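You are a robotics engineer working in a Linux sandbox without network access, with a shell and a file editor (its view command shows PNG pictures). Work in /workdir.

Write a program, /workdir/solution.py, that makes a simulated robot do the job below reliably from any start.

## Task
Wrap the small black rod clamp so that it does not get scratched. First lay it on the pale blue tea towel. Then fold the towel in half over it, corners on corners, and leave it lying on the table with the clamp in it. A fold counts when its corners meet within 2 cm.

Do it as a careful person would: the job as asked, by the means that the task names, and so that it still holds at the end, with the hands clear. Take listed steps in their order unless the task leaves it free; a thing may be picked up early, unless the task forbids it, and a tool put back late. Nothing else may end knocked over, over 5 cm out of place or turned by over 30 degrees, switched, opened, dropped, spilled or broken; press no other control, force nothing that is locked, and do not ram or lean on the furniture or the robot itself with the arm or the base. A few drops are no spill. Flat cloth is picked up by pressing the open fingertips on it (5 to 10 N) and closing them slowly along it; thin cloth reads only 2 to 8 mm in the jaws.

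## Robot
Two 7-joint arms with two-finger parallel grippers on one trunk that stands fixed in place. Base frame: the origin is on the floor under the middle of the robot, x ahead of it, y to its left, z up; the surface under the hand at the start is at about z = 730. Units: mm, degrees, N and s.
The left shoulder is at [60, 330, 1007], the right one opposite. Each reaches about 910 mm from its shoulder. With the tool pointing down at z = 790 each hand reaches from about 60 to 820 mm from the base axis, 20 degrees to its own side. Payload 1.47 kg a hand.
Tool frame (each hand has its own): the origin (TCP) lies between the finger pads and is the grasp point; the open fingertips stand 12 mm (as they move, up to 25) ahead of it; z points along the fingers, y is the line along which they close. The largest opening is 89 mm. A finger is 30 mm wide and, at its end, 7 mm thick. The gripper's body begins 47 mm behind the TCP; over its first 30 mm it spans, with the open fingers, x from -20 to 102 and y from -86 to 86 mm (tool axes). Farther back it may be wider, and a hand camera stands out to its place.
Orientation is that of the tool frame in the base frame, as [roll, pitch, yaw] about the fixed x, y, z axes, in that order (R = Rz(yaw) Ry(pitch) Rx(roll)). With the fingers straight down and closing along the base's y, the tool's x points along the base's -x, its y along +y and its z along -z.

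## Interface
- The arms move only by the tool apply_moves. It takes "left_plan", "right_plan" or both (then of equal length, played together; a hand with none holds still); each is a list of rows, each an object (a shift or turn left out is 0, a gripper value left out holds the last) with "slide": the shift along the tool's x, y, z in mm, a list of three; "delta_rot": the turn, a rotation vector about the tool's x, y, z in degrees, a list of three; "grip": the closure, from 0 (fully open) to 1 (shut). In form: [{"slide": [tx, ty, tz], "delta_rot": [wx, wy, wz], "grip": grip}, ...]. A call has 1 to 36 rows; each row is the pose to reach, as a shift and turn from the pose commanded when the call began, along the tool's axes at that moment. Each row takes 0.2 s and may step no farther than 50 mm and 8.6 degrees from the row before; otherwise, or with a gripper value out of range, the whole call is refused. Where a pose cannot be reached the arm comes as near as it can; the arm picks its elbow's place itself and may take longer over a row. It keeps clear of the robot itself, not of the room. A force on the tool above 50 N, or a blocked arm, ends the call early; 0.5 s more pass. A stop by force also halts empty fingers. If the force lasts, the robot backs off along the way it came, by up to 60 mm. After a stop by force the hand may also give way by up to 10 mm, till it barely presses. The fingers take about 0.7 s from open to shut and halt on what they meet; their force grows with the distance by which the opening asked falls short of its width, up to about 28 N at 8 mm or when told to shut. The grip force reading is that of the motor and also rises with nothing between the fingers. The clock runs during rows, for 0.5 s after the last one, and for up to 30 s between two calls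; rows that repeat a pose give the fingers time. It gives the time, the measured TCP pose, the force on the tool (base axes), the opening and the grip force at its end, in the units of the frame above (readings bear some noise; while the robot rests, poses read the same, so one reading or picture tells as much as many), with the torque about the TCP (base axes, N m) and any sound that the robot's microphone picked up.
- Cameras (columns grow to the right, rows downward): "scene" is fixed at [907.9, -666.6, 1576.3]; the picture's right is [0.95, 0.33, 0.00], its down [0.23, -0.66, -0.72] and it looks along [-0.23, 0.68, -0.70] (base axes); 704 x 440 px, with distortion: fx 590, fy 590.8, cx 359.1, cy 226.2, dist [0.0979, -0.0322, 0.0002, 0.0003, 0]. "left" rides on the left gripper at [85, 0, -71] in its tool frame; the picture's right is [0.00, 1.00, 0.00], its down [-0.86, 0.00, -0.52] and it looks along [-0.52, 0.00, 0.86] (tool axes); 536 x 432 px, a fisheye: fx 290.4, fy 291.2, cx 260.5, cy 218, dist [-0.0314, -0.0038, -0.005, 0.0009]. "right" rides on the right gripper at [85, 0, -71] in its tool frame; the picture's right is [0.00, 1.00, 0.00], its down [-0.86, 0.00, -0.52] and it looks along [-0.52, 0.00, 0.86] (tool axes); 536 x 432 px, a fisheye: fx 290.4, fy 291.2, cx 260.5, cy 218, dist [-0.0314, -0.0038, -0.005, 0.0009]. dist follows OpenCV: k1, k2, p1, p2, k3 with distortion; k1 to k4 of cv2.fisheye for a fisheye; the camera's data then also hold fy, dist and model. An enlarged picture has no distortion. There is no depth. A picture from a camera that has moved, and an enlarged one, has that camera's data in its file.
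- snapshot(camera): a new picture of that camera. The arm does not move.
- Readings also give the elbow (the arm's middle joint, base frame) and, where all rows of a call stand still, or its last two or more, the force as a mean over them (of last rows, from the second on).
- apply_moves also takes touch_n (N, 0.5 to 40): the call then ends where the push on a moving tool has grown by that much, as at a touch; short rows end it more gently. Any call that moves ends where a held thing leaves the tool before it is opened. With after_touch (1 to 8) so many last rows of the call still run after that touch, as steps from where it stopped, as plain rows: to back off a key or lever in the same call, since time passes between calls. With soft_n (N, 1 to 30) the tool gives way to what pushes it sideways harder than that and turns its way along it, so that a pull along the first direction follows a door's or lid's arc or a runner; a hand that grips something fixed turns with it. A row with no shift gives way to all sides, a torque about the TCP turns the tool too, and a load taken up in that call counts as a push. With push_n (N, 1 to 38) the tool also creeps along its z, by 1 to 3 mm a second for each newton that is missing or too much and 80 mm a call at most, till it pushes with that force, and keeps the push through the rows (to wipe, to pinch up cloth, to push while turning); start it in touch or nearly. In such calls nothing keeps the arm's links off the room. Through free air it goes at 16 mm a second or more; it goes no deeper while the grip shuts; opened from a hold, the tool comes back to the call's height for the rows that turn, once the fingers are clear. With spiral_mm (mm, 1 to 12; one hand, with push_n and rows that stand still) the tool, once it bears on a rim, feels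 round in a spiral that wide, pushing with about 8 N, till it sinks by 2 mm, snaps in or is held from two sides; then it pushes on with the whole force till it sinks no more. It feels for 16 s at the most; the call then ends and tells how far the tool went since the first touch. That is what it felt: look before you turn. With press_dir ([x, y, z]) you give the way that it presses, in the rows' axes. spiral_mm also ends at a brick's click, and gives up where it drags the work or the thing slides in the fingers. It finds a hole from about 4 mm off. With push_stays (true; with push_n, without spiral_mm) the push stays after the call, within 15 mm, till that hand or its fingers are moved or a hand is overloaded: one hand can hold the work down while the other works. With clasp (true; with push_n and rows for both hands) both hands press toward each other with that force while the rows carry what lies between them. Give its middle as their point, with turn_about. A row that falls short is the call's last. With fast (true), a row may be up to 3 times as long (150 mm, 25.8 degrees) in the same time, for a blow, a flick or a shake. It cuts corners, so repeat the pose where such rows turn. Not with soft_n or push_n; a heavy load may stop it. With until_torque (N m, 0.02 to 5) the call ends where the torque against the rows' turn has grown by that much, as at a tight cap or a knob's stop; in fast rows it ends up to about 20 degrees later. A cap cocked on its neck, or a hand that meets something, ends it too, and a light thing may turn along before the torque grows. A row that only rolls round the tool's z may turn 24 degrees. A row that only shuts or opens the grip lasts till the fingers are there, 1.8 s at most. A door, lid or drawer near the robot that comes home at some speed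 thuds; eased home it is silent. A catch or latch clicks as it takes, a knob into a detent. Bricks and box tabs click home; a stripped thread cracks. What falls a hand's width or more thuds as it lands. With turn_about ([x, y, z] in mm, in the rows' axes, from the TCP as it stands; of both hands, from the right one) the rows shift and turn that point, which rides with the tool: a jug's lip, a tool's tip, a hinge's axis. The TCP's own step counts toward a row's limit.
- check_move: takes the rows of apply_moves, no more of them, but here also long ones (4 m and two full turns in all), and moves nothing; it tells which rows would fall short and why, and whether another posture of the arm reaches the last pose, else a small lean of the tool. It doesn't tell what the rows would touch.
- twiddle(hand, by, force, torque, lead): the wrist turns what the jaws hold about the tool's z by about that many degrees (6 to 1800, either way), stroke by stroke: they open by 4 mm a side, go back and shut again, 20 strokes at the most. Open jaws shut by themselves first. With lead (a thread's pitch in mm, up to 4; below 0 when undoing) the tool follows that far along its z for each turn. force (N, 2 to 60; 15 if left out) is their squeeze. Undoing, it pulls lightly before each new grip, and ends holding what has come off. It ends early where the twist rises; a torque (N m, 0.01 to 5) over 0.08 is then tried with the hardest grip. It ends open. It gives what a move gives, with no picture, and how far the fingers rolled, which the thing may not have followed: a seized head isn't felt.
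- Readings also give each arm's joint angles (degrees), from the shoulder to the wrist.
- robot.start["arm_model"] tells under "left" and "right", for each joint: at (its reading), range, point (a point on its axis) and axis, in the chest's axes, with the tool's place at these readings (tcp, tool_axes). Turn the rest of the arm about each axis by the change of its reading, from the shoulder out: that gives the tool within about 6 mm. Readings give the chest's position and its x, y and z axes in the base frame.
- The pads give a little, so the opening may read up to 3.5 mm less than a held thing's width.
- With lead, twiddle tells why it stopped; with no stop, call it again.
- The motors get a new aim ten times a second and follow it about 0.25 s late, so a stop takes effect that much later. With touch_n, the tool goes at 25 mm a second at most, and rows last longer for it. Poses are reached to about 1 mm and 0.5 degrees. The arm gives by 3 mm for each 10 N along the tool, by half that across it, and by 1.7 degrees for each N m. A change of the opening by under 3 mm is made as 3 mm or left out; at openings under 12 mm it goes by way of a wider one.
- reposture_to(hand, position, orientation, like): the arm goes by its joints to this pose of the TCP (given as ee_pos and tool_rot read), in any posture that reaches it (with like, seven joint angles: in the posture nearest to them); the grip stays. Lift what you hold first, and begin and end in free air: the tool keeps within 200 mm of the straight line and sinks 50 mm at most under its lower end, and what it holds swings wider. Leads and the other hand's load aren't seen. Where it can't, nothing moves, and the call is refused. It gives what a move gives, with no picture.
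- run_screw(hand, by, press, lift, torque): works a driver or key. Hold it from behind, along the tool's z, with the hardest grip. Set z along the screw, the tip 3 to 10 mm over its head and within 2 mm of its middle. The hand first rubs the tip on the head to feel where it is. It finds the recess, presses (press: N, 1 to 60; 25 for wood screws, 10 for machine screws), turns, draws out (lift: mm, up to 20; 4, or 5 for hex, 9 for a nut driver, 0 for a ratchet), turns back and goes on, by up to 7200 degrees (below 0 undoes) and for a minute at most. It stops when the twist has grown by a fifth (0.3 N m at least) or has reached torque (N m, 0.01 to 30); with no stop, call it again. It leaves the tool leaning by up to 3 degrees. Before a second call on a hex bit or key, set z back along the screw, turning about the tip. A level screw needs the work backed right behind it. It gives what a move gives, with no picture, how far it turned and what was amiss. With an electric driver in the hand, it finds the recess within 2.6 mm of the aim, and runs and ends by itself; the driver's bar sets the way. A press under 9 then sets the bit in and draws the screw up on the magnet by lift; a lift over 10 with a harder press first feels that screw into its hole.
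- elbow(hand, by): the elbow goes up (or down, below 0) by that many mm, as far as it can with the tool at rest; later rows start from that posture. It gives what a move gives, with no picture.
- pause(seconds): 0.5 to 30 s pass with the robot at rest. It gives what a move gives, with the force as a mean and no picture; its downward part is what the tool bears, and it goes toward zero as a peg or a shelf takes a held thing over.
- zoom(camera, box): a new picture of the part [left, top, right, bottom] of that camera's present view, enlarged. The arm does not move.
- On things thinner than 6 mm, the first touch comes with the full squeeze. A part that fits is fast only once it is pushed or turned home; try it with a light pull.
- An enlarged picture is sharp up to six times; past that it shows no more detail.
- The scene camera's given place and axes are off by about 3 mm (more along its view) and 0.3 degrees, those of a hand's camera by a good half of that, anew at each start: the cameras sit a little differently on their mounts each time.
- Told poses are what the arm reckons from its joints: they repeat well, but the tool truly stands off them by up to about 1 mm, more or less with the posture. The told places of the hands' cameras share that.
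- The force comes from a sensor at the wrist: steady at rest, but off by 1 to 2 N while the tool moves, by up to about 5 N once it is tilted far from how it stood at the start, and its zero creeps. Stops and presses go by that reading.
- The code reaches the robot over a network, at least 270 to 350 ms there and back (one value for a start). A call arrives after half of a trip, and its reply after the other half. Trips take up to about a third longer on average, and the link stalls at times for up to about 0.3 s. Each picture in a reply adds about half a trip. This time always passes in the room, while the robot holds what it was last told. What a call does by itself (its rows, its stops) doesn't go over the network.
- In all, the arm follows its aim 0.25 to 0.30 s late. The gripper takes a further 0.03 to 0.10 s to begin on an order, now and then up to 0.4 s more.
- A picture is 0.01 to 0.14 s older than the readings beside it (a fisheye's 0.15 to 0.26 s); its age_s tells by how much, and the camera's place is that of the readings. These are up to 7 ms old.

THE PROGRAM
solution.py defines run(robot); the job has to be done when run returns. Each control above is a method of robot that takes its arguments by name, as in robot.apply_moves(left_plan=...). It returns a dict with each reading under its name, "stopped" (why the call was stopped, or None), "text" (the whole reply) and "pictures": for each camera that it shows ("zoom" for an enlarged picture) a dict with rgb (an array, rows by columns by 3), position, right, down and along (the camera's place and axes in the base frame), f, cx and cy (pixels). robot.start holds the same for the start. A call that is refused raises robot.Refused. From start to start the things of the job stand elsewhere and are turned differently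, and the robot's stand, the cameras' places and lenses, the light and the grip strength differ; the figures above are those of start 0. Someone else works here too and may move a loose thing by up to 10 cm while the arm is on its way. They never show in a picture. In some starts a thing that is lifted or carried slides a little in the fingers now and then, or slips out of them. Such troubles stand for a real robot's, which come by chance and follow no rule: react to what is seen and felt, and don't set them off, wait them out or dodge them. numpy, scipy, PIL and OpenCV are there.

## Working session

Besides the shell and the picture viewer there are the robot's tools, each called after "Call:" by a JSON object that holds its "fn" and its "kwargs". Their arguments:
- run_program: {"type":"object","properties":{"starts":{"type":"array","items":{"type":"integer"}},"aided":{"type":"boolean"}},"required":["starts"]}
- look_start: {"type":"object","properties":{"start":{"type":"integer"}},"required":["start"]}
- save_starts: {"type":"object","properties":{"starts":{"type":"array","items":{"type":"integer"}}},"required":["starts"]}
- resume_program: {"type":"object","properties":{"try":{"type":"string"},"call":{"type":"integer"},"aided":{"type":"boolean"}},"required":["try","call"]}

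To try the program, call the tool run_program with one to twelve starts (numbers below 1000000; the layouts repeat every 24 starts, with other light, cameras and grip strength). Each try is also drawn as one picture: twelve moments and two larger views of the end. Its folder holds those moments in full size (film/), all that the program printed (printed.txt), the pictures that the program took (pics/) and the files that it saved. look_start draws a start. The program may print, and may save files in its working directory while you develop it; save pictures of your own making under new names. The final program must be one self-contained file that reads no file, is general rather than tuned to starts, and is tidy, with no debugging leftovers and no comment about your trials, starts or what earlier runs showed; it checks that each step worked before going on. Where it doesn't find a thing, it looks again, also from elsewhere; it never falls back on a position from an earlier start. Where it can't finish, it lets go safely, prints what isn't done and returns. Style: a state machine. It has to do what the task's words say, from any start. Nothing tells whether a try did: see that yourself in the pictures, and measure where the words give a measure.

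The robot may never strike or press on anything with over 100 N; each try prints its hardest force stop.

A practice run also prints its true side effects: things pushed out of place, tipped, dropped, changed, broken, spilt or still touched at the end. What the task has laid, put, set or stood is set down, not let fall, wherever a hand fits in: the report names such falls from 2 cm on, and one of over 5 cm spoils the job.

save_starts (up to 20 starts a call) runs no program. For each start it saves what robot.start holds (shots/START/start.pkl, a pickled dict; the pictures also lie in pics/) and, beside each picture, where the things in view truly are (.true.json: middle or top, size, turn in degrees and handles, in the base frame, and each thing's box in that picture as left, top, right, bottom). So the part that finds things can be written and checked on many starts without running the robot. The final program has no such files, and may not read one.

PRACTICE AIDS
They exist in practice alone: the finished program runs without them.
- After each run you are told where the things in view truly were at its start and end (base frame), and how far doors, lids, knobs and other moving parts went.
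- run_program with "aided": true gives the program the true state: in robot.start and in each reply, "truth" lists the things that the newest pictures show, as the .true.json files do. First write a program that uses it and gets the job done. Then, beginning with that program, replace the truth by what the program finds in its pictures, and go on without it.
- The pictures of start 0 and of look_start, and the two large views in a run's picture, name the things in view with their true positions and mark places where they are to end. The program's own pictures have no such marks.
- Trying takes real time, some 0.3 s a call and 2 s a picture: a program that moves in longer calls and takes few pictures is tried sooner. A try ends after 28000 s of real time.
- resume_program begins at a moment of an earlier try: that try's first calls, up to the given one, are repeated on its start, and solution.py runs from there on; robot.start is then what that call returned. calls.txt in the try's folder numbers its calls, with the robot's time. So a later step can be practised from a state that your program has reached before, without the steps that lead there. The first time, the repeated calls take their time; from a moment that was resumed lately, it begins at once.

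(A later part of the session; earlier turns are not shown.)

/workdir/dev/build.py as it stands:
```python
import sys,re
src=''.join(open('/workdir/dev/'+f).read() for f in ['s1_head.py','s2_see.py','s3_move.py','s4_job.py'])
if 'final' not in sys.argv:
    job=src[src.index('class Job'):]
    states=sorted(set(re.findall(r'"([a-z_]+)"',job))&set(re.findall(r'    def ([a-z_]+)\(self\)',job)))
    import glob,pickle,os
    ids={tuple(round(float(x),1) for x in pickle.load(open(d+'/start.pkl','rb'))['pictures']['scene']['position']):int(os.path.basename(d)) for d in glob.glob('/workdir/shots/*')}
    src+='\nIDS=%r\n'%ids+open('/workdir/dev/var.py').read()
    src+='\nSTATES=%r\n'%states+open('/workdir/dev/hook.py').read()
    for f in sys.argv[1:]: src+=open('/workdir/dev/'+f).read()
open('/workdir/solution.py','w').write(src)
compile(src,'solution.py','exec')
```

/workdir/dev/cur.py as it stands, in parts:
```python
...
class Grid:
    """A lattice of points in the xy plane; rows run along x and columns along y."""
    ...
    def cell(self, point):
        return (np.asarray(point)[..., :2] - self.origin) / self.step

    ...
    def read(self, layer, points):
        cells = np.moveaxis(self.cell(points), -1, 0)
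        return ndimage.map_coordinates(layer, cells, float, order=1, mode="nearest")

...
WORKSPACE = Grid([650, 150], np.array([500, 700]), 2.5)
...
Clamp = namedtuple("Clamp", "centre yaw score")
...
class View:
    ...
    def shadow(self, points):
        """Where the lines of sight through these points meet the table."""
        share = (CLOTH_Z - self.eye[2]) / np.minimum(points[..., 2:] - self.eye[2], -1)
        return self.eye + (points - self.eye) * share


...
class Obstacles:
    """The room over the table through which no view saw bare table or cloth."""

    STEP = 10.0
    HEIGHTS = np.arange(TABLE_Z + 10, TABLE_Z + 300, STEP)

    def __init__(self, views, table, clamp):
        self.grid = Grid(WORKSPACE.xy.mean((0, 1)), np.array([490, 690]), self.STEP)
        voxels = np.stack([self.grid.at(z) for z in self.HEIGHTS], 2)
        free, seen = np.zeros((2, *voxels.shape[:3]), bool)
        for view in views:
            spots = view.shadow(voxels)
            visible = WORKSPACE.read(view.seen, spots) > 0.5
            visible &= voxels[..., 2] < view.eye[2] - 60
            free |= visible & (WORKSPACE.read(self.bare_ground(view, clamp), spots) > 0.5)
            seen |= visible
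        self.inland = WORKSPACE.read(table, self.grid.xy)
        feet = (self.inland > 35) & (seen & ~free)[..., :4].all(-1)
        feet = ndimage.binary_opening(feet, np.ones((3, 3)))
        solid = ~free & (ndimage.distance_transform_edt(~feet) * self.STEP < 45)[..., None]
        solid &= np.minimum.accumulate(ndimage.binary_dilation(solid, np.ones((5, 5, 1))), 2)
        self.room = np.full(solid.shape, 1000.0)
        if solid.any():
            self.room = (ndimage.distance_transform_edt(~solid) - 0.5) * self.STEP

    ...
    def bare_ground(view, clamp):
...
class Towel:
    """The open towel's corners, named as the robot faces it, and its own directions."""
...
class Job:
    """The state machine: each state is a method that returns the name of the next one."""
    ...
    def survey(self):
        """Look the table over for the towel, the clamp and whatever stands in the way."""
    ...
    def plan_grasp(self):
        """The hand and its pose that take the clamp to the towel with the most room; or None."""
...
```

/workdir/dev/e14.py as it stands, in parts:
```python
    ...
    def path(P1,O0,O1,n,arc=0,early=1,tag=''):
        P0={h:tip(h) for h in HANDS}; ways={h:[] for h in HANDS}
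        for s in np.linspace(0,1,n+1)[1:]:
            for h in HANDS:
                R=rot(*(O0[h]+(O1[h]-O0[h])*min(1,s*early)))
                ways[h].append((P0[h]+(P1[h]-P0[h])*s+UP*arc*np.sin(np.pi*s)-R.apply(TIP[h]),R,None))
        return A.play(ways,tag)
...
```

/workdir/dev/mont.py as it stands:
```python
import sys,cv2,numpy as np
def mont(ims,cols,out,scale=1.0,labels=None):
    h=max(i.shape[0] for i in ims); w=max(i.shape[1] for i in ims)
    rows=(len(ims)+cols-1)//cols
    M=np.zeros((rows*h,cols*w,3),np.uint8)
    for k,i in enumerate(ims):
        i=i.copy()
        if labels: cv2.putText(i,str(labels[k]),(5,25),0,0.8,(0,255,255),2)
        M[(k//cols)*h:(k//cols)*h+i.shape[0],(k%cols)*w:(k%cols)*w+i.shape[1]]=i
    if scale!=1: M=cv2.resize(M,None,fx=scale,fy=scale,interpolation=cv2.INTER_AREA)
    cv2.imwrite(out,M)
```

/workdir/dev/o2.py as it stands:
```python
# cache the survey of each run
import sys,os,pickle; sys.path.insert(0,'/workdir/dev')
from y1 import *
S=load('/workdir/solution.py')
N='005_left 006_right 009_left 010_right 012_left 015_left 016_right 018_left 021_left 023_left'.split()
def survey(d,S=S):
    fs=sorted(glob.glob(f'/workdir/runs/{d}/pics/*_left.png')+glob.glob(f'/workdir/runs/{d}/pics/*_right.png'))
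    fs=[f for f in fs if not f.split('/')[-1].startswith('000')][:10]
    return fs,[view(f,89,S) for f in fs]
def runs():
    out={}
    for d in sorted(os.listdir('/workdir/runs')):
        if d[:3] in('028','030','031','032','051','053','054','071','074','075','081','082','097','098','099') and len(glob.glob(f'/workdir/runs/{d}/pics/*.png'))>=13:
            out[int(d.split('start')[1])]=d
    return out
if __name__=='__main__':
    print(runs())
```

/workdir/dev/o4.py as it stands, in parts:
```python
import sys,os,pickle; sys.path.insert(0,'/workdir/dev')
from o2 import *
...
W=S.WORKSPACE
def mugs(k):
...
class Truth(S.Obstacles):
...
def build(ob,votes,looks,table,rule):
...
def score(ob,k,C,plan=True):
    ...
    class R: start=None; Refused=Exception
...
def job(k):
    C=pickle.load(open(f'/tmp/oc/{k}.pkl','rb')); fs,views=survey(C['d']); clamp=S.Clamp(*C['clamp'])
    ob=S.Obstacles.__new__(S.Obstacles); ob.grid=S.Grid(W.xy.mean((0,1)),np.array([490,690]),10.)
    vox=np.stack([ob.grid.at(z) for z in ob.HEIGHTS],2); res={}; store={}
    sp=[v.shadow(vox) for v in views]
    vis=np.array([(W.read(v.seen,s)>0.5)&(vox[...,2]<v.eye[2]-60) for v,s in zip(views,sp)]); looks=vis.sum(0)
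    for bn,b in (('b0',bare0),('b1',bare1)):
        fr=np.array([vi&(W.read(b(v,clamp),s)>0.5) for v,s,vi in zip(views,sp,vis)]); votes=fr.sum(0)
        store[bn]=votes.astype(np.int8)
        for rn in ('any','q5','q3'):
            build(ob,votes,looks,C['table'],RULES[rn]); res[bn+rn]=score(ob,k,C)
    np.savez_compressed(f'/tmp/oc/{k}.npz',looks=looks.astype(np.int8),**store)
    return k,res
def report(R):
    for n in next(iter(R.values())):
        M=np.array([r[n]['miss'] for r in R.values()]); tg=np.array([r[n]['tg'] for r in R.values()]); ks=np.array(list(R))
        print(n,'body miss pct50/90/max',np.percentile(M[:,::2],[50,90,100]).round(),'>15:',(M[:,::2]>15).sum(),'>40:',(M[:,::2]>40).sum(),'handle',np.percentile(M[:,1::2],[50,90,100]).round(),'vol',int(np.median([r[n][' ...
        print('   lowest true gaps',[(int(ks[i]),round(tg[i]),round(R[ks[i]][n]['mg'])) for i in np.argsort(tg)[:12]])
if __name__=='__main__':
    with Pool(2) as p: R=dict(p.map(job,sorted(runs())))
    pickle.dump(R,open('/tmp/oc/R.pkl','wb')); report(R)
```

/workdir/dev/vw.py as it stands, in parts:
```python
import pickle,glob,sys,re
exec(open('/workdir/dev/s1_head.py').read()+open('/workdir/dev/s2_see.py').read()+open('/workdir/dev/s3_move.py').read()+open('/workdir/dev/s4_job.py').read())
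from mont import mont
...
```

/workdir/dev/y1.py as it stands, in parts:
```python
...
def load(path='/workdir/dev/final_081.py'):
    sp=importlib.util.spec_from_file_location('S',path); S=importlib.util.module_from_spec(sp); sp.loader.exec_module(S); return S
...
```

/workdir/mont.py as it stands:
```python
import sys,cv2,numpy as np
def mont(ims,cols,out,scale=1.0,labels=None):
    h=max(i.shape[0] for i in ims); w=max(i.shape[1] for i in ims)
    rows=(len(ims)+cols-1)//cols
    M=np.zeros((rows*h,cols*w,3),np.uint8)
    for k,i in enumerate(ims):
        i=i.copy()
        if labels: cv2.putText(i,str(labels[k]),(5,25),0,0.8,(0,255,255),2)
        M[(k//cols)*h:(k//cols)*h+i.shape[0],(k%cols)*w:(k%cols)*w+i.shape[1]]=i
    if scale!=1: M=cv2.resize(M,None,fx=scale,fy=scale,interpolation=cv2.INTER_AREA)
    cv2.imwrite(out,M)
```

```bash
cd /workdir; cat > dev/o5.py <<'EOF'
import sys; sys.path.insert(0,'/workdir/dev')
from o4 import *
RU={'s.25':lambda v,l:v>0.25*l,'s.3':lambda v,l:v>0.3*l,'s.34':lambda v,l:v>0.34*l,
    's.2f.34':lambda v,l:(v>0.2*l,v>0.34*l),'s.25f.34':lambda v,l:(v>0.25*l,v>0.34*l),'s.25f.5':lambda v,l:(v>0.25*l,v>0.5*l),'s.3f.5':lambda v,l:(v>0.3*l,v>0.5*l),'s.34f.5':lambda v,l:(v>0.34*l,v>0.5*l)}
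def job(k):
    C=pickle.load(open(f'/tmp/oc/{k}.pkl','rb')); Z=np.load(f'/tmp/oc/{k}.npz'); res={}
    ob=S.Obstacles.__new__(S.Obstacles); ob.grid=S.Grid(W.xy.mean((0,1)),np.array([490,690]),10.)
    for n,r in RU.items():
        build(ob,Z['b0'],Z['looks'],C['table'],r); res[n]=score(ob,k,C)
    return k,res
if __name__=='__main__':
    with Pool(2) as p: R=dict(p.map(job,sorted(runs())))
    pickle.dump(R,open('/tmp/oc/R2.pkl','wb')); report(R)
    R0=pickle.load(open('/tmp/oc/R.pkl','rb'))
    for k in R:
        g=[R0[k]['b0any']['g'],R[k]['s.25f.34']['g'],R[k]['s.34']['g']]
        if len(set(g))>1: print(k,k%24,g,[round(x) for x in (R0[k]['b0any']['tg'],R[k]['s.25f.34']['tg'],R[k]['s.34']['tg'])])
EOF
time OMP_NUM_THREADS=1 python3 dev/o5.py
```

```text
s.25 body miss pct50/90/max [-1.  1. 18.] >15: 2 >40: 0 handle [-4. -2.  5.] vol 21847 wide 3
   lowest true gaps [(22, 21, 15), (70, 22, 14), (23, 23, 16), (71, 25, 15), (69, 30, 12), (21, 32, 11), (63, 32, 25), (39, 33, 26), (15, 34, 26), (80, 37, 31), (8, 38, 34), (32, 39, 33)]
s.3 body miss pct50/90/max [-2.  1. 15.] >15: 2 >40: 0 handle [-4. -2.  5.] vol 21902 wide 3
   lowest true gaps [(22, 21, 15), (70, 22, 14), (23, 23, 16), (71, 25, 15), (69, 30, 12), (21, 32, 11), (63, 32, 25), (39, 33, 26), (15, 34, 26), (80, 37, 31), (8, 38, 34), (32, 39, 33)]
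s.34 body miss pct50/90/max [-2. -0.  9.] >15: 0 >40: 0 handle [-5. -2.  5.] vol 24906 wide 3
   lowest true gaps [(70, 20, 14), (23, 23, 15), (71, 29, 18), (69, 30, 4), (21, 32, 3), (63, 32, 16), (22, 32, 5), (39, 33, 21), (15, 34, 22), (80, 37, 31), (8, 38, 32), (32, 39, 33)]
s.2f.34 body miss pct50/90/max [-1.  2. 20.] >15: 3 >40: 0 handle [-4. -1.  5.] vol 19982 wide 3
   lowest true gaps [(22, 21, 15), (70, 22, 14), (23, 23, 16), (71, 25, 15), (2, 27, 14), (50, 29, 16), (69, 30, 15), (21, 32, 14), (63, 32, 25), (39, 33, 26), (15, 34, 26), (80, 37, 31)]
s.25f.34 body miss pct50/90/max [-1.  1. 15.] >15: 1 >40: 0 handle [-4. -2.  5.] vol 22333 wide 3
   lowest true gaps [(22, 21, 15), (70, 22, 14), (23, 23, 16), (71, 25, 15), (69, 30, 12), (21, 32, 11), (63, 32, 25), (39, 33, 26), (15, 34, 26), (80, 37, 31), (8, 38, 34), (32, 39, 33)]
s.25f.5 body miss pct50/90/max [-1.  1. 15.] >15: 1 >40: 0 handle [-4. -2.  5.] vol 24026 wide 3
   lowest true gaps [(22, 21, 15), (70, 22, 14), (23, 23, 16), (71, 25, 15), (69, 30, 12), (21, 32, 11), (63, 32, 25), (39, 33, 26), (15, 34, 26), (80, 37, 31), (8, 38, 34), (32, 39, 33)]
s.3f.5 body miss pct50/90/max [-2.  1. 15.] >15: 1 >40: 0 handle [-4. -2.  5.] vol 24165 wide 3
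   lowest true gaps [(22, 21, 15), (70, 22, 14), (23, 23, 16), (71, 25, 15), (69, 30, 12), (21, 32, 11), (63, 32, 25), (39, 33, 26), (15, 34, 26), (80, 37, 31), (8, 38, 34), (32, 39, 33)]
s.34f.5 body miss pct50/90/max [-2. -0.  9.] >15: 0 >40: 0 handle [-5. -2.  5.] vol 25947 wide 3
   lowest true gaps [(70, 20, 14), (23, 23, 15), (71, 29, 18), (69, 30, 4), (21, 32, 3), (63, 32, 16), (22, 32, 5), (39, 33, 21), (15, 34, 22), (80, 37, 31), (8, 38, 32), (32, 39, 33)]
2 2 [('l', 27, 10, 24), ('l', 27, 20, 24), ('l', 27, 20, 24)] [27, 51, 51]
11 11 [('l', -28, 20, 24), ('l', -28, 20, 24), ('l', -28, 30, 24)] [42, 42, 62]
21 21 [('l', -77, 0, 50), ('l', -77, -10, 50), ('l', -77, -10, 50)] [30, 32, 32]
22 22 [('l', 14, 0, 24), ('l', 104, 20, 50), ('l', 14, 0, 24)] [32, 21, 32]
23 23 [('l', 55, 20, 24), ('l', 55, 30, 24), ('l', 55, 30, 24)] [19, 23, 23]
35 11 [('l', -28, 20, 24), ('l', -28, 20, 24), ('l', -28, 30, 24)] [44, 44, 62]
50 2 [('l', 27, 10, 24), ('l', 27, 20, 24), ('l', 27, 20, 24)] [29, 51, 51]
59 11 [('l', -28, 20, 24), ('l', -28, 20, 24), ('l', -28, 30, 24)] [42, 42, 62]
61 13 [('l', -2, 0, 24), ('l', -2, 20, 24), ('l', -2, 20, 24)] [-2, 45, 45]
69 21 [('l', -77, 0, 50), ('l', -77, -10, 50), ('l', -77, -10, 50)] [28, 30, 30]
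70 22 [('l', 14, 0, 24), ('l', 14, -10, 24), ('l', 104, 10, 50)] [34, 22, 20]
71 23 [('l', 54, 10, 24), ('l', 54, 20, 24), ('l', 54, 30, 24)] [22, 25, 29]
74 2 [('l', 27, 10, 24), ('l', 27, 20, 24), ('l', 27, 20, 24)] [27, 51, 51]
83 11 [('l', -28, 20, 24), ('l', -28, 30, 24), ('l', -28, 30, 24)] [-21, 52, 56]
real	0m26.326s
user	0m50.016s
sys	0m1.381s
```

```bash
cd /workdir; mkdir -p dev/old/v097; cp dev/s[1-4]_*.py dev/old/v097/; cp solution.py dev/final_097.py
python3 - <<'EOF'
p='/workdir/dev/s2_see.py'; s=open(p).read()
s=s.replace('''    """The room over the table through which no view saw bare table or cloth."""
''','''    """The room over the table through which few views saw bare table or cloth."""
''')
old=s[s.index("        free, seen = np.zeros((2, *voxels.shape[:3]), bool)"):s.index("        feet = ndimage.binary_opening(feet")]
new='''        bare, seen = np.zeros((2, *voxels.shape[:3]), int)
        for view in views:
            spots = view.shadow(voxels)
            visible = WORKSPACE.read(view.seen, spots) > 0.5
            visible &= voxels[..., 2] < view.eye[2] - 60
            bare += visible & (WORKSPACE.read(self.bare_ground(view, clamp), spots) > 0.5)
            seen += visible
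        free = bare > seen / 3      # by vote: in a single view a pale thing can pass for the table
        self.inland = WORKSPACE.read(table, self.grid.xy)
        feet = (self.inland > 35) & ((seen > 0) & ~free)[..., :4].all(-1)
'''
s=s.replace(old,new); open(p,'w').write(s)
EOF
cd dev && python3 build.py final && cp ../solution.py cur.py; cd ..; diff dev/final_097.py solution.py; awk 'length>100' solution.py
cat > dev/o6.py <<'EOF'
import sys; sys.path.insert(0,'/workdir/dev')
from o4 import *
def job(k):
    C=pickle.load(open(f'/tmp/oc/{k}.pkl','rb')); fs,views=survey(C['d']); clamp=S.Clamp(*C['clamp'])
    ob=S.Obstacles(views,C['table'],clamp)
    class R: start=None; Refused=Exception
    j=S.Job(R); j.towel,j.clamp,j.obstacles=S.Towel(C['corners']),clamp,ob
    g=j.plan_grasp()
    h=((ob.room<0)*(ob.HEIGHTS-730)).max(-1)
    hm=ob.grid.read(h,W.xy); im=cv2.applyColorMap(np.clip(hm*0.85,0,255).astype(np.uint8),cv2.COLORMAP_JET); im[C['table']==0]//=3
    f=lambda p:tuple(int(x) for x in W.cell(p)[::-1])
    for p in g.way: cv2.circle(im,f(p),1,(255,255,255),-1)
    for c,y in mugs(k): cv2.circle(im,f(c),16,(0,0,0),1)
    cv2.polylines(im,[np.array([f(p) for p in C['corners']])],True,(255,255,255))
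    return np.ascontiguousarray(im[20:360,80:540][::-1,::-1])
if __name__=='__main__':
    ks=list(range(60,84))
    with Pool(2) as p: ims=p.map(job,ks)
    mont(ims,6,'/workdir/v/a.png',0.55,ks)
EOF
OMP_NUM_THREADS=1 python3 dev/o6.py
```

```text
352c352
<     """The room over the table through which no view saw bare table or cloth."""
---
>     """The room over the table through which few views saw bare table or cloth."""
360c360
<         free, seen = np.zeros((2, *voxels.shape[:3]), bool)
---
>         bare, seen = np.zeros((2, *voxels.shape[:3]), int)
365,366c365,367
<             free |= visible & (WORKSPACE.read(self.bare_ground(view, clamp), spots) > 0.5)
<             seen |= visible
---
>             bare += visible & (WORKSPACE.read(self.bare_ground(view, clamp), spots) > 0.5)
>             seen += visible
>         free = bare > seen / 3      # by vote: in a single view a pale thing can pass for the table
368c369
<         feet = (self.inland > 35) & (seen & ~free)[..., :4].all(-1)
---
>         feet = (self.inland > 35) & ((seen > 0) & ~free)[..., :4].all(-1)
```

View /workdir/v/a.png

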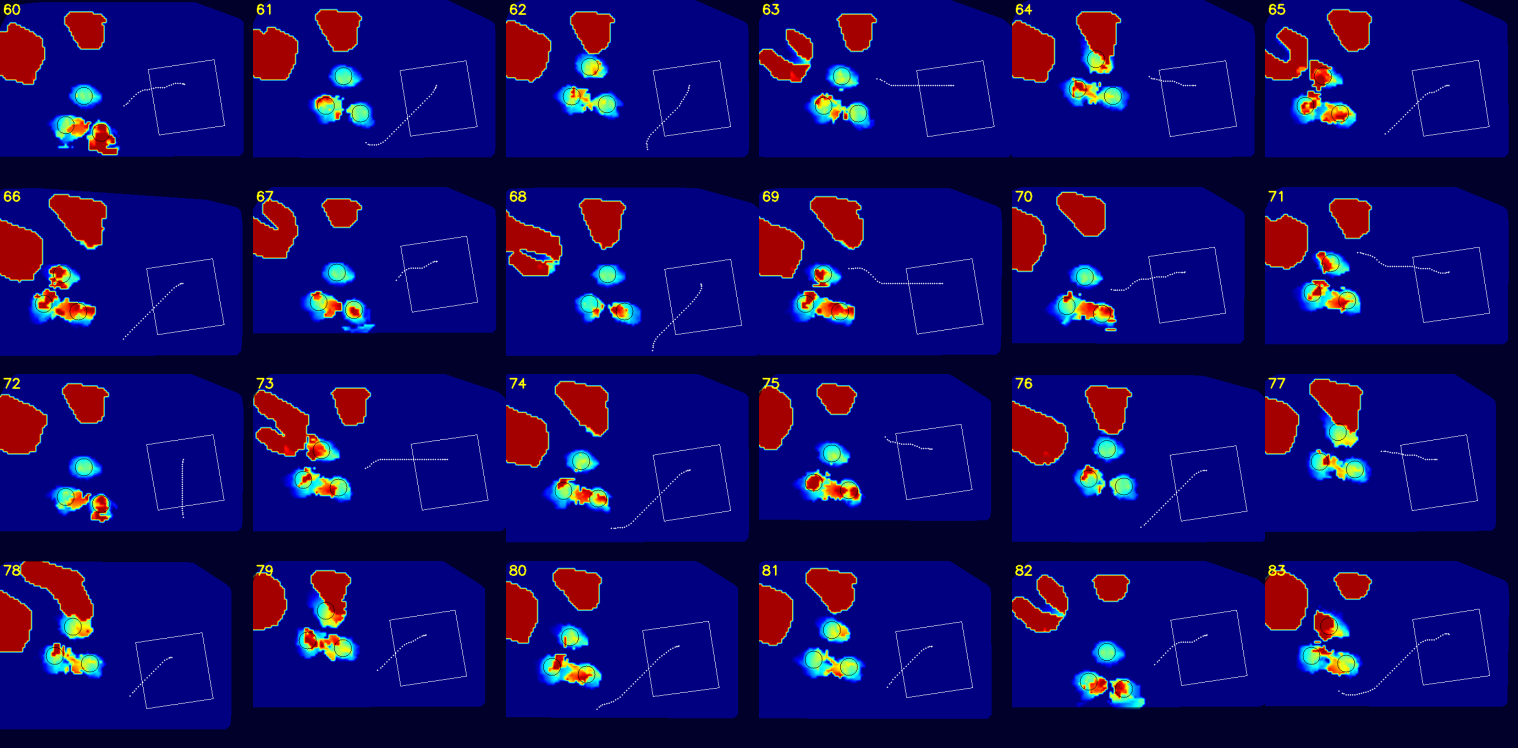

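Call:
{"fn": "run_program", "kwargs": {"starts": [107,85,98,93,94,95,87,104,84,86,88,89]}}

```text
start 107: the program ran to its end; ended at 191 s after 98 calls; force stops 0; side effects: none; picture: runs/098_start107/film.png
truly, at the start (base frame, mm): rod clamp middle [455.0, 461.0, 742.0], turned 152.0 degrees; tea towel middle [649.0, -51.0, 731.0], its own corners [[778.0, 129.0, 731.0], [480.0, 79.0, 731.0], [525.0, -221.0, 731.0], [823.0, -171.0, 731.0]], 100% lying open; tea table top top [765.0, 300.0, 730.0], turned -90.0 degrees; mug middle [570.0, 419.0, 777.0], turned -140.0 degrees
truly, at the end (base frame, mm): rod clamp middle [573.0, -58.0, 743.0], turned 97.0 degrees; tea towel middle [590.0, -59.0, 736.0], its own corners [[640.0, 96.0, 731.0], [643.0, 91.0, 733.0], [676.0, -187.0, 732.0], [674.0, -197.0, 731.0]], 51% lying open; tea table top top [765.0, 300.0, 730.0], turned -90.0 degrees; mug middle [570.0, 419.0, 777.0], turned -140.0 degrees; mug middle [750.0, 489.0, 777.0], turned -100.0 degrees
truly, parts that move: kettle lid turns from 0 (shut) to 82 (open) degrees: -0 at the start, -0 to -0 on the way, -0 at the end; kettle switch turns from 0 (shut) to 14 (open) degrees: 0 at the start, 0 to 0 on the way, 0 at the end
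The corners are 8 mm (left) and 11 mm (right) apart.
The clamp is wrapped.

start 85: the program ran to its end; ended at 197 s after 103 calls; force stops 0; side effects: none; picture: runs/098_start85/film.png
truly, at the start (base frame, mm): rod clamp middle [401.0, 284.0, 742.0], turned -1.0 degrees; tea towel middle [599.0, -51.0, 731.0], its own corners [[728.0, 129.0, 731.0], [430.0, 79.0, 731.0], [475.0, -222.0, 731.0], [773.0, -171.0, 731.0]], 100% lying open; tea table top top [715.0, 300.0, 730.0], turned -90.0 degrees; mug middle [520.0, 299.0, 777.0], turned -140.0 degrees; mug middle [550.0, 469.0, 777.0], turned 180.0 degrees; mug middle [700.0, 369.0, 777.0], turned -100.0 degrees
truly, at the end (base frame, mm): rod clamp middle [570.0, -48.0, 743.0], turned -83.0 degrees; tea towel middle [584.0, -54.0, 735.0], its own corners [[636.0, 102.0, 731.0], [638.0, 93.0, 733.0], [667.0, -187.0, 733.0], [669.0, -192.0, 731.0]], 51% lying open; tea table top top [715.0, 300.0, 730.0], turned -90.0 degrees; mug middle [520.0, 299.0, 777.0], turned -140.0 degrees; mug middle [700.0, 369.0, 777.0], turned -100.0 degrees; mug middle [550.0, 469.0, 777.0], turned 180.0 degrees; vacuum flask middle [900.0, 400.0, 856.0], turned -90.0 degrees; flask cup middle [900.0, 400.0, 962.0], turned -90.0 degrees
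truly, parts that move: kettle switch turns from 0 (shut) to 14 (open) degrees: 0 at the start, 0 to 0 on the way, 0 at the end; kettle lid turns from 0 (shut) to 82 (open) degrees: -0 at the start, -0 to -0 on the way, -0 at the end
The corners are 9 mm (left) and 2 mm (right) apart.
The clamp is wrapped.

start 98: the program ran to its end; ended at 215 s after 121 calls; force stops 0; side effects: none; picture: runs/098_start98/film.png
truly, at the start (base frame, mm): rod clamp middle [347.0, 319.0, 742.0], turned 28.0 degrees; tea towel middle [549.0, -51.0, 731.0], its own corners [[678.0, 129.0, 731.0], [380.0, 79.0, 731.0], [425.0, -222.0, 731.0], [723.0, -171.0, 731.0]], 100% lying open; tea table top top [665.0, 300.0, 730.0], turned -90.0 degrees; mug middle [470.0, 369.0, 777.0], turned -140.0 degrees; mug middle [650.0, 439.0, 777.0], turned -100.0 degrees; mug middle [500.0, 539.0, 777.0], turned 180.0 degrees; flask cup middle [850.0, 400.0, 962.0], turned -90.0 degrees; vacuum flask middle [850.0, 400.0, 856.0], turned -90.0 degrees
truly, at the end (base frame, mm): rod clamp middle [564.0, -38.0, 743.0], turned -83.0 degrees; tea towel middle [576.0, -44.0, 735.0], its own corners [[628.0, 109.0, 731.0], [627.0, 103.0, 741.0], [660.0, -175.0, 732.0], [659.0, -184.0, 731.0]], 51% lying open; tea table top top [665.0, 300.0, 730.0], turned -90.0 degrees; mug middle [470.0, 369.0, 777.0], turned -140.0 degrees; mug middle [650.0, 439.0, 777.0], turned -100.0 degrees; vacuum flask middle [850.0, 400.0, 856.0], turned -90.0 degrees; flask cup middle [850.0, 400.0, 962.0], turned -90.0 degrees
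truly, parts that move: kettle lid turns from 0 (shut) to 82 (open) degrees: -0 at the start, -0 to -0 on the way, -0 at the end; kettle switch turns from 0 (shut) to 14 (open) degrees: 0 at the start, 0 to 0 on the way, 0 at the end
lay_down: a hand lost its hold
lay_down: a hand lost its hold
The corners are 11 mm (left) and 10 mm (right) apart.
The clamp is wrapped.

start 93: the program ran to its end; ended at 193 s after 103 calls; force stops 0; side effects: none; picture: runs/098_start93/film.png
truly, at the start (base frame, mm): rod clamp middle [680.0, 387.0, 742.0], turned 13.0 degrees; tea towel middle [549.0, -51.0, 731.0], its own corners [[678.0, 129.0, 731.0], [380.0, 79.0, 731.0], [425.0, -222.0, 731.0], [723.0, -171.0, 731.0]], 100% lying open; tea table top top [665.0, 300.0, 730.0], turned -90.0 degrees; mug middle [500.0, 589.0, 777.0], turned 180.0 degrees; mug middle [470.0, 418.0, 777.0], turned -140.0 degrees; mug middle [650.0, 489.0, 777.0], turned -100.0 degrees; kettle switch middle [674.0, 682.0, 768.0], turned to 0.0 degrees (shut 0.0, open 14.0)
truly, at the end (base frame, mm): tea towel middle [575.0, -41.0, 736.0], its own corners [[622.0, 112.0, 731.0], [621.0, 110.0, 733.0], [661.0, -175.0, 731.0], [658.0, -181.0, 731.0]], 52% lying open; tea table top top [665.0, 300.0, 730.0], turned -90.0 degrees; mug middle [470.0, 418.0, 777.0], turned -140.0 degrees; flask cup middle [850.0, 400.0, 962.0], turned -90.0 degrees; vacuum flask middle [850.0, 400.0, 856.0], turned -90.0 degrees; mug middle [650.0, 489.0, 777.0], turned -100.0 degrees
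truly, parts that move: kettle switch turns from 0 (shut) to 14 (open) degrees: 0 at the start, 0 to 0 on the way, 0 at the end; kettle lid turns from 0 (shut) to 82 (open) degrees: -0 at the start, -0 to -0 on the way, -0 at the end
The corners are 0 mm (left) and 7 mm (right) apart.
The clamp is wrapped.

start 94: the program ran to its end; ended at 177 s after 98 calls; force stops 0; side effects: none; picture: runs/098_start94/film.png
truly, at the start (base frame, mm): rod clamp middle [579.0, 348.0, 742.0], turned -166.0 degrees; tea towel middle [599.0, -1.0, 731.0], its own corners [[728.0, 179.0, 731.0], [430.0, 129.0, 731.0], [475.0, -172.0, 731.0], [773.0, -121.0, 731.0]], 100% lying open; tea table top top [715.0, 350.0, 730.0], turned -90.0 degrees; mug middle [459.0, 380.0, 777.0], turned -140.0 degrees; mug middle [489.0, 550.0, 777.0], turned 180.0 degrees; mug middle [639.0, 450.0, 777.0], turned -100.0 degrees
truly, at the end (base frame, mm): rod clamp middle [573.0, 0.0, 743.0], turned 95.0 degrees; tea towel middle [590.0, -5.0, 735.0], its own corners [[649.0, 145.0, 731.0], [645.0, 142.0, 735.0], [669.0, -141.0, 732.0], [668.0, -148.0, 731.0]], 51% lying open; tea table top top [715.0, 350.0, 730.0], turned -90.0 degrees; mug middle [459.0, 380.0, 777.0], turned -140.0 degrees; mug middle [639.0, 450.0, 777.0], turned -100.0 degrees; vacuum flask middle [900.0, 450.0, 856.0], turned -90.0 degrees; flask cup middle [900.0, 450.0, 962.0], turned -90.0 degrees; mug middle [489.0, 550.0, 777.0], turned 180.0 degrees
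truly, parts that move: kettle switch turns from 0 (shut) to 14 (open) degrees: 0 at the start, 0 to 0 on the way, 0 at the end; kettle lid turns from 0 (shut) to 82 (open) degrees: -0 at the start, -0 to -0 on the way, -0 at the end
The corners are 9 mm (left) and 8 mm (right) apart.
The clamp is wrapped.

start 95: the program ran to its end; ended at 186 s after 98 calls; force stops 0; side effects: none; picture: runs/098_start95/film.png
truly, at the start (base frame, mm): rod clamp middle [751.0, 379.0, 742.0], turned 54.0 degrees; tea towel middle [599.0, -51.0, 731.0], its own corners [[728.0, 129.0, 731.0], [430.0, 79.0, 731.0], [475.0, -222.0, 731.0], [773.0, -171.0, 731.0]], 100% lying open; tea table top top [715.0, 300.0, 730.0], turned -90.0 degrees; mug middle [550.0, 583.0, 777.0], turned 180.0 degrees; mug middle [520.0, 412.0, 777.0], turned -140.0 degrees; mug middle [700.0, 482.0, 777.0], turned -100.0 degrees; kettle switch middle [724.0, 682.0, 768.0], turned to 0.0 degrees (shut 0.0, open 14.0)
truly, at the end (base frame, mm): rod clamp middle [571.0, -44.0, 743.0], turned -83.0 degrees; tea towel middle [584.0, -53.0, 735.0], its own corners [[637.0, 102.0, 731.0], [637.0, 96.0, 733.0], [667.0, -188.0, 733.0], [669.0, -191.0, 731.0]], 51% lying open; tea table top top [715.0, 300.0, 730.0], turned -90.0 degrees; mug middle [520.0, 412.0, 777.0], turned -140.0 degrees; vacuum flask middle [900.0, 400.0, 856.0], turned -90.0 degrees; flask cup middle [900.0, 400.0, 962.0], turned -90.0 degrees; mug middle [700.0, 482.0, 777.0], turned -100.0 degrees
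truly, parts that move: kettle switch turns from 0 (shut) to 14 (open) degrees: 0 at the start, 0 to 0 on the way, 0 at the end; kettle lid turns from 0 (shut) to 82 (open) degrees: -0 at the start, -0 to -0 on the way, -0 at the end
The corners are 7 mm (left) and 2 mm (right) apart.
The clamp is wrapped.

start 87: the program ran to its end; ended at 194 s after 98 calls; force stops 0; side effects: none; picture: runs/098_start87/film.png
truly, at the start (base frame, mm): rod clamp middle [690.0, 260.0, 742.0], turned -171.0 degrees; tea towel middle [599.0, -101.0, 731.0], its own corners [[728.0, 79.0, 731.0], [430.0, 29.0, 731.0], [475.0, -272.0, 731.0], [773.0, -221.0, 731.0]], 100% lying open; tea table top top [715.0, 250.0, 730.0], turned -90.0 degrees; mug middle [520.0, 335.0, 777.0], turned -140.0 degrees; mug middle [700.0, 405.0, 777.0], turned -100.0 degrees; mug middle [550.0, 506.0, 777.0], turned 180.0 degrees; flask cup middle [900.0, 350.0, 962.0], turned -90.0 degrees; vacuum flask middle [900.0, 350.0, 856.0], turned -90.0 degrees
truly, at the end (base frame, mm): rod clamp middle [574.0, -104.0, 743.0], turned 95.0 degrees; tea towel middle [592.0, -106.0, 736.0], its own corners [[646.0, 45.0, 731.0], [647.0, 39.0, 737.0], [678.0, -238.0, 731.0], [670.0, -248.0, 731.0]], 51% lying open; tea table top top [715.0, 250.0, 730.0], turned -90.0 degrees; mug middle [520.0, 335.0, 777.0], turned -140.0 degrees; mug middle [700.0, 405.0, 777.0], turned -100.0 degrees; flask cup middle [900.0, 350.0, 962.0], turned -90.0 degrees; vacuum flask middle [900.0, 350.0, 856.0], turned -90.0 degrees
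truly, parts that move: kettle lid turns from 0 (shut) to 82 (open) degrees: -0 at the start, -0 to -0 on the way, -0 at the end; kettle switch turns from 0 (shut) to 14 (open) degrees: 0 at the start, 0 to 0 on the way, 0 at the end
The corners are 8 mm (left) and 12 mm (right) apart.
The clamp is wrapped.

start 104: the program ran to its end; ended at 173 s after 98 calls; force stops 0; side effects: none; picture: runs/098_start104/film.png
truly, at the start (base frame, mm): rod clamp middle [372.0, 387.0, 742.0], turned -91.0 degrees; tea towel middle [599.0, -1.0, 731.0], its own corners [[728.0, 179.0, 731.0], [430.0, 129.0, 731.0], [475.0, -172.0, 731.0], [773.0, -121.0, 731.0]], 100% lying open; tea table top top [715.0, 350.0, 730.0], turned -90.0 degrees; mug middle [520.0, 421.0, 777.0], turned -140.0 degrees; mug middle [550.0, 591.0, 777.0], turned 180.0 degrees; mug middle [700.0, 491.0, 777.0], turned -100.0 degrees
truly, at the end (base frame, mm): rod clamp middle [572.0, -2.0, 743.0], turned -85.0 degrees; tea towel middle [584.0, -7.0, 735.0], its own corners [[642.0, 143.0, 731.0], [637.0, 142.0, 733.0], [663.0, -142.0, 732.0], [663.0, -150.0, 731.0]], 51% lying open; tea table top top [715.0, 350.0, 730.0], turned -90.0 degrees; mug middle [520.0, 421.0, 777.0], turned -140.0 degrees; mug middle [700.0, 491.0, 777.0], turned -100.0 degrees; vacuum flask middle [900.0, 450.0, 856.0], turned -90.0 degrees; flask cup middle [900.0, 450.0, 962.0], turned -90.0 degrees
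truly, parts that move: kettle switch turns from 0 (shut) to 14 (open) degrees: 0 at the start, 0 to 0 on the way, 0 at the end; kettle lid turns from 0 (shut) to 82 (open) degrees: -0 at the start, -0 to -0 on the way, -0 at the end
The corners are 7 mm (left) and 9 mm (right) apart.
The clamp is wrapped.

start 84: the program ran to its end; ended at 178 s after 98 calls; force stops 0; side effects: none; picture: runs/098_start84/film.png
truly, at the start (base frame, mm): rod clamp middle [564.0, 238.0, 742.0], turned -7.0 degrees; tea towel middle [599.0, -51.0, 731.0], its own corners [[728.0, 129.0, 731.0], [430.0, 79.0, 731.0], [475.0, -222.0, 731.0], [773.0, -171.0, 731.0]], 100% lying open; tea table top top [715.0, 300.0, 730.0], turned -90.0 degrees; mug middle [431.0, 330.0, 777.0], turned -140.0 degrees; mug middle [612.0, 400.0, 777.0], turned -100.0 degrees; mug middle [461.0, 500.0, 777.0], turned 180.0 degrees
truly, at the end (base frame, mm): rod clamp middle [573.0, -51.0, 743.0], turned -83.0 degrees; tea towel middle [588.0, -55.0, 735.0], its own corners [[642.0, 98.0, 731.0], [641.0, 95.0, 733.0], [674.0, -184.0, 732.0], [671.0, -195.0, 731.0]], 51% lying open; tea table top top [715.0, 300.0, 730.0], turned -90.0 degrees; mug middle [431.0, 330.0, 777.0], turned -140.0 degrees; mug middle [612.0, 400.0, 777.0], turned -100.0 degrees; vacuum flask middle [900.0, 400.0, 856.0], turned -90.0 degrees; flask cup middle [900.0, 400.0, 962.0], turned -90.0 degrees; mug middle [461.0, 500.0, 777.0], turned 180.0 degrees
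truly, parts that move: kettle switch turns from 0 (shut) to 14 (open) degrees: 0 at the start, 0 to 0 on the way, 0 at the end; kettle lid turns from 0 (shut) to 82 (open) degrees: -0 at the start, -0 to -0 on the way, -0 at the end
The corners are 0 mm (left) and 13 mm (right) apart.
The clamp is wrapped.

start 86: the program ran to its end; ended at 174 s after 98 calls; force stops 0; side effects: none; picture: runs/098_start86/film.png
truly, at the start (base frame, mm): rod clamp middle [370.0, 155.0, 742.0], turned -110.0 degrees; tea towel middle [599.0, -51.0, 731.0], its own corners [[728.0, 129.0, 731.0], [430.0, 79.0, 731.0], [475.0, -222.0, 731.0], [773.0, -171.0, 731.0]], 100% lying open; tea table top top [715.0, 300.0, 730.0], turned -90.0 degrees; mug middle [562.0, 330.0, 777.0], turned -140.0 degrees; mug middle [592.0, 500.0, 777.0], turned 180.0 degrees; mug middle [743.0, 400.0, 777.0], turned -100.0 degrees; flask cup middle [900.0, 400.0, 962.0], turned -90.0 degrees; vacuum flask middle [900.0, 400.0, 856.0], turned -90.0 degrees
truly, at the end (base frame, mm): tea towel middle [582.0, -54.0, 736.0], its own corners [[636.0, 99.0, 731.0], [631.0, 96.0, 733.0], [659.0, -192.0, 733.0], [666.0, -193.0, 731.0]], 51% lying open; tea table top top [715.0, 300.0, 730.0], turned -90.0 degrees; mug middle [562.0, 330.0, 777.0], turned -140.0 degrees; mug middle [743.0, 400.0, 777.0], turned -100.0 degrees; mug middle [592.0, 500.0, 777.0], turned 180.0 degrees; vacuum flask middle [900.0, 400.0, 856.0], turned -90.0 degrees; flask cup middle [900.0, 400.0, 962.0], turned -90.0 degrees
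truly, parts that move: kettle switch turns from 0 (shut) to 14 (open) degrees: 0 at the start, 0 to 0 on the way, 0 at the end; kettle lid turns from 0 (shut) to 82 (open) degrees: -0 at the start, -0 to -0 on the way, -0 at the end
The corners are 7 mm (left) and 10 mm (right) apart.
The clamp is wrapped.

start 88: the program ran to its end; ended at 175 s after 98 calls; force stops 0; side effects: none; picture: runs/098_start88/film.png
truly, at the start (base frame, mm): rod clamp middle [700.0, 175.0, 742.0], turned -17.0 degrees; tea towel middle [599.0, -51.0, 731.0], its own corners [[728.0, 129.0, 731.0], [430.0, 79.0, 731.0], [475.0, -222.0, 731.0], [773.0, -171.0, 731.0]], 100% lying open; tea table top top [715.0, 300.0, 730.0], turned -90.0 degrees; mug middle [598.0, 330.0, 777.0], turned -140.0 degrees; mug middle [628.0, 500.0, 777.0], turned 180.0 degrees; mug middle [778.0, 400.0, 777.0], turned -100.0 degrees
truly, at the end (base frame, mm): rod clamp middle [571.0, -45.0, 743.0], turned -82.0 degrees; tea towel middle [584.0, -49.0, 736.0], its own corners [[634.0, 106.0, 731.0], [638.0, 101.0, 732.0], [673.0, -177.0, 731.0], [669.0, -187.0, 731.0]], 51% lying open; tea table top top [715.0, 300.0, 730.0], turned -90.0 degrees; mug middle [598.0, 330.0, 777.0], turned -140.0 degrees; mug middle [778.0, 400.0, 777.0], turned -100.0 degrees; mug middle [628.0, 500.0, 777.0], turned 180.0 degrees; flask cup middle [900.0, 400.0, 962.0], turned -90.0 degrees; vacuum flask middle [900.0, 400.0, 856.0], turned -90.0 degrees
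truly, parts that move: kettle switch turns from 0 (shut) to 14 (open) degrees: 0 at the start, 0 to 0 on the way, 0 at the end; kettle lid turns from 0 (shut) to 82 (open) degrees: -0 at the start, -0 to -0 on the way, -0 at the end
The corners are 8 mm (left) and 13 mm (right) apart.
The clamp is wrapped.

start 89: the program ran to its end; ended at 183 s after 98 calls; force stops 0; side effects: none; picture: runs/098_start89/film.png
truly, at the start (base frame, mm): rod clamp middle [441.0, 254.0, 742.0], turned 114.0 degrees; tea towel middle [599.0, -51.0, 731.0], its own corners [[728.0, 129.0, 731.0], [430.0, 79.0, 731.0], [475.0, -222.0, 731.0], [773.0, -171.0, 731.0]], 100% lying open; tea table top top [715.0, 300.0, 730.0], turned -90.0 degrees; mug middle [520.0, 447.0, 777.0], turned -140.0 degrees
truly, at the end (base frame, mm): rod clamp middle [574.0, -49.0, 743.0], turned 96.0 degrees; tea towel middle [592.0, -51.0, 735.0], its own corners [[646.0, 102.0, 731.0], [644.0, 97.0, 734.0], [676.0, -180.0, 731.0], [674.0, -191.0, 731.0]], 50% lying open; tea table top top [715.0, 300.0, 730.0], turned -90.0 degrees; mug middle [520.0, 447.0, 777.0], turned -140.0 degrees; vacuum flask middle [900.0, 400.0, 856.0], turned -90.0 degrees; flask cup middle [900.0, 400.0, 962.0], turned -90.0 degrees
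truly, parts that move: kettle switch turns from 0 (shut) to 14 (open) degrees: 0 at the start, 0 to 0 on the way, 0 at the end; kettle lid turns from 0 (shut) to 82 (open) degrees: -0 at the start, -0 to -0 on the way, -0 at the end
The corners are 8 mm (left) and 11 mm (right) apart.
The clamp is wrapped.
```

```bash
cd /workdir; python3 - <<'EOF'
import sys,glob,cv2; sys.path.insert(0,'dev')
from mont import mont
ims=[];lb=[]
for k in (93,86):
    fs=sorted(glob.glob(f'runs/098_start{k}/pics/*_left.png'))
    n=len(fs)
    for f in (fs[-8],fs[-4],fs[-3],sorted(glob.glob(f'runs/098_start{k}/pics/*_right.png'))[-3]):
        ims.append(cv2.imread(f)); lb.append(f'{k} '+f.split('/')[-1][:5])
mont(ims,4,'v/a.png',0.65,lb)
EOF
```

```text
(no output)
```

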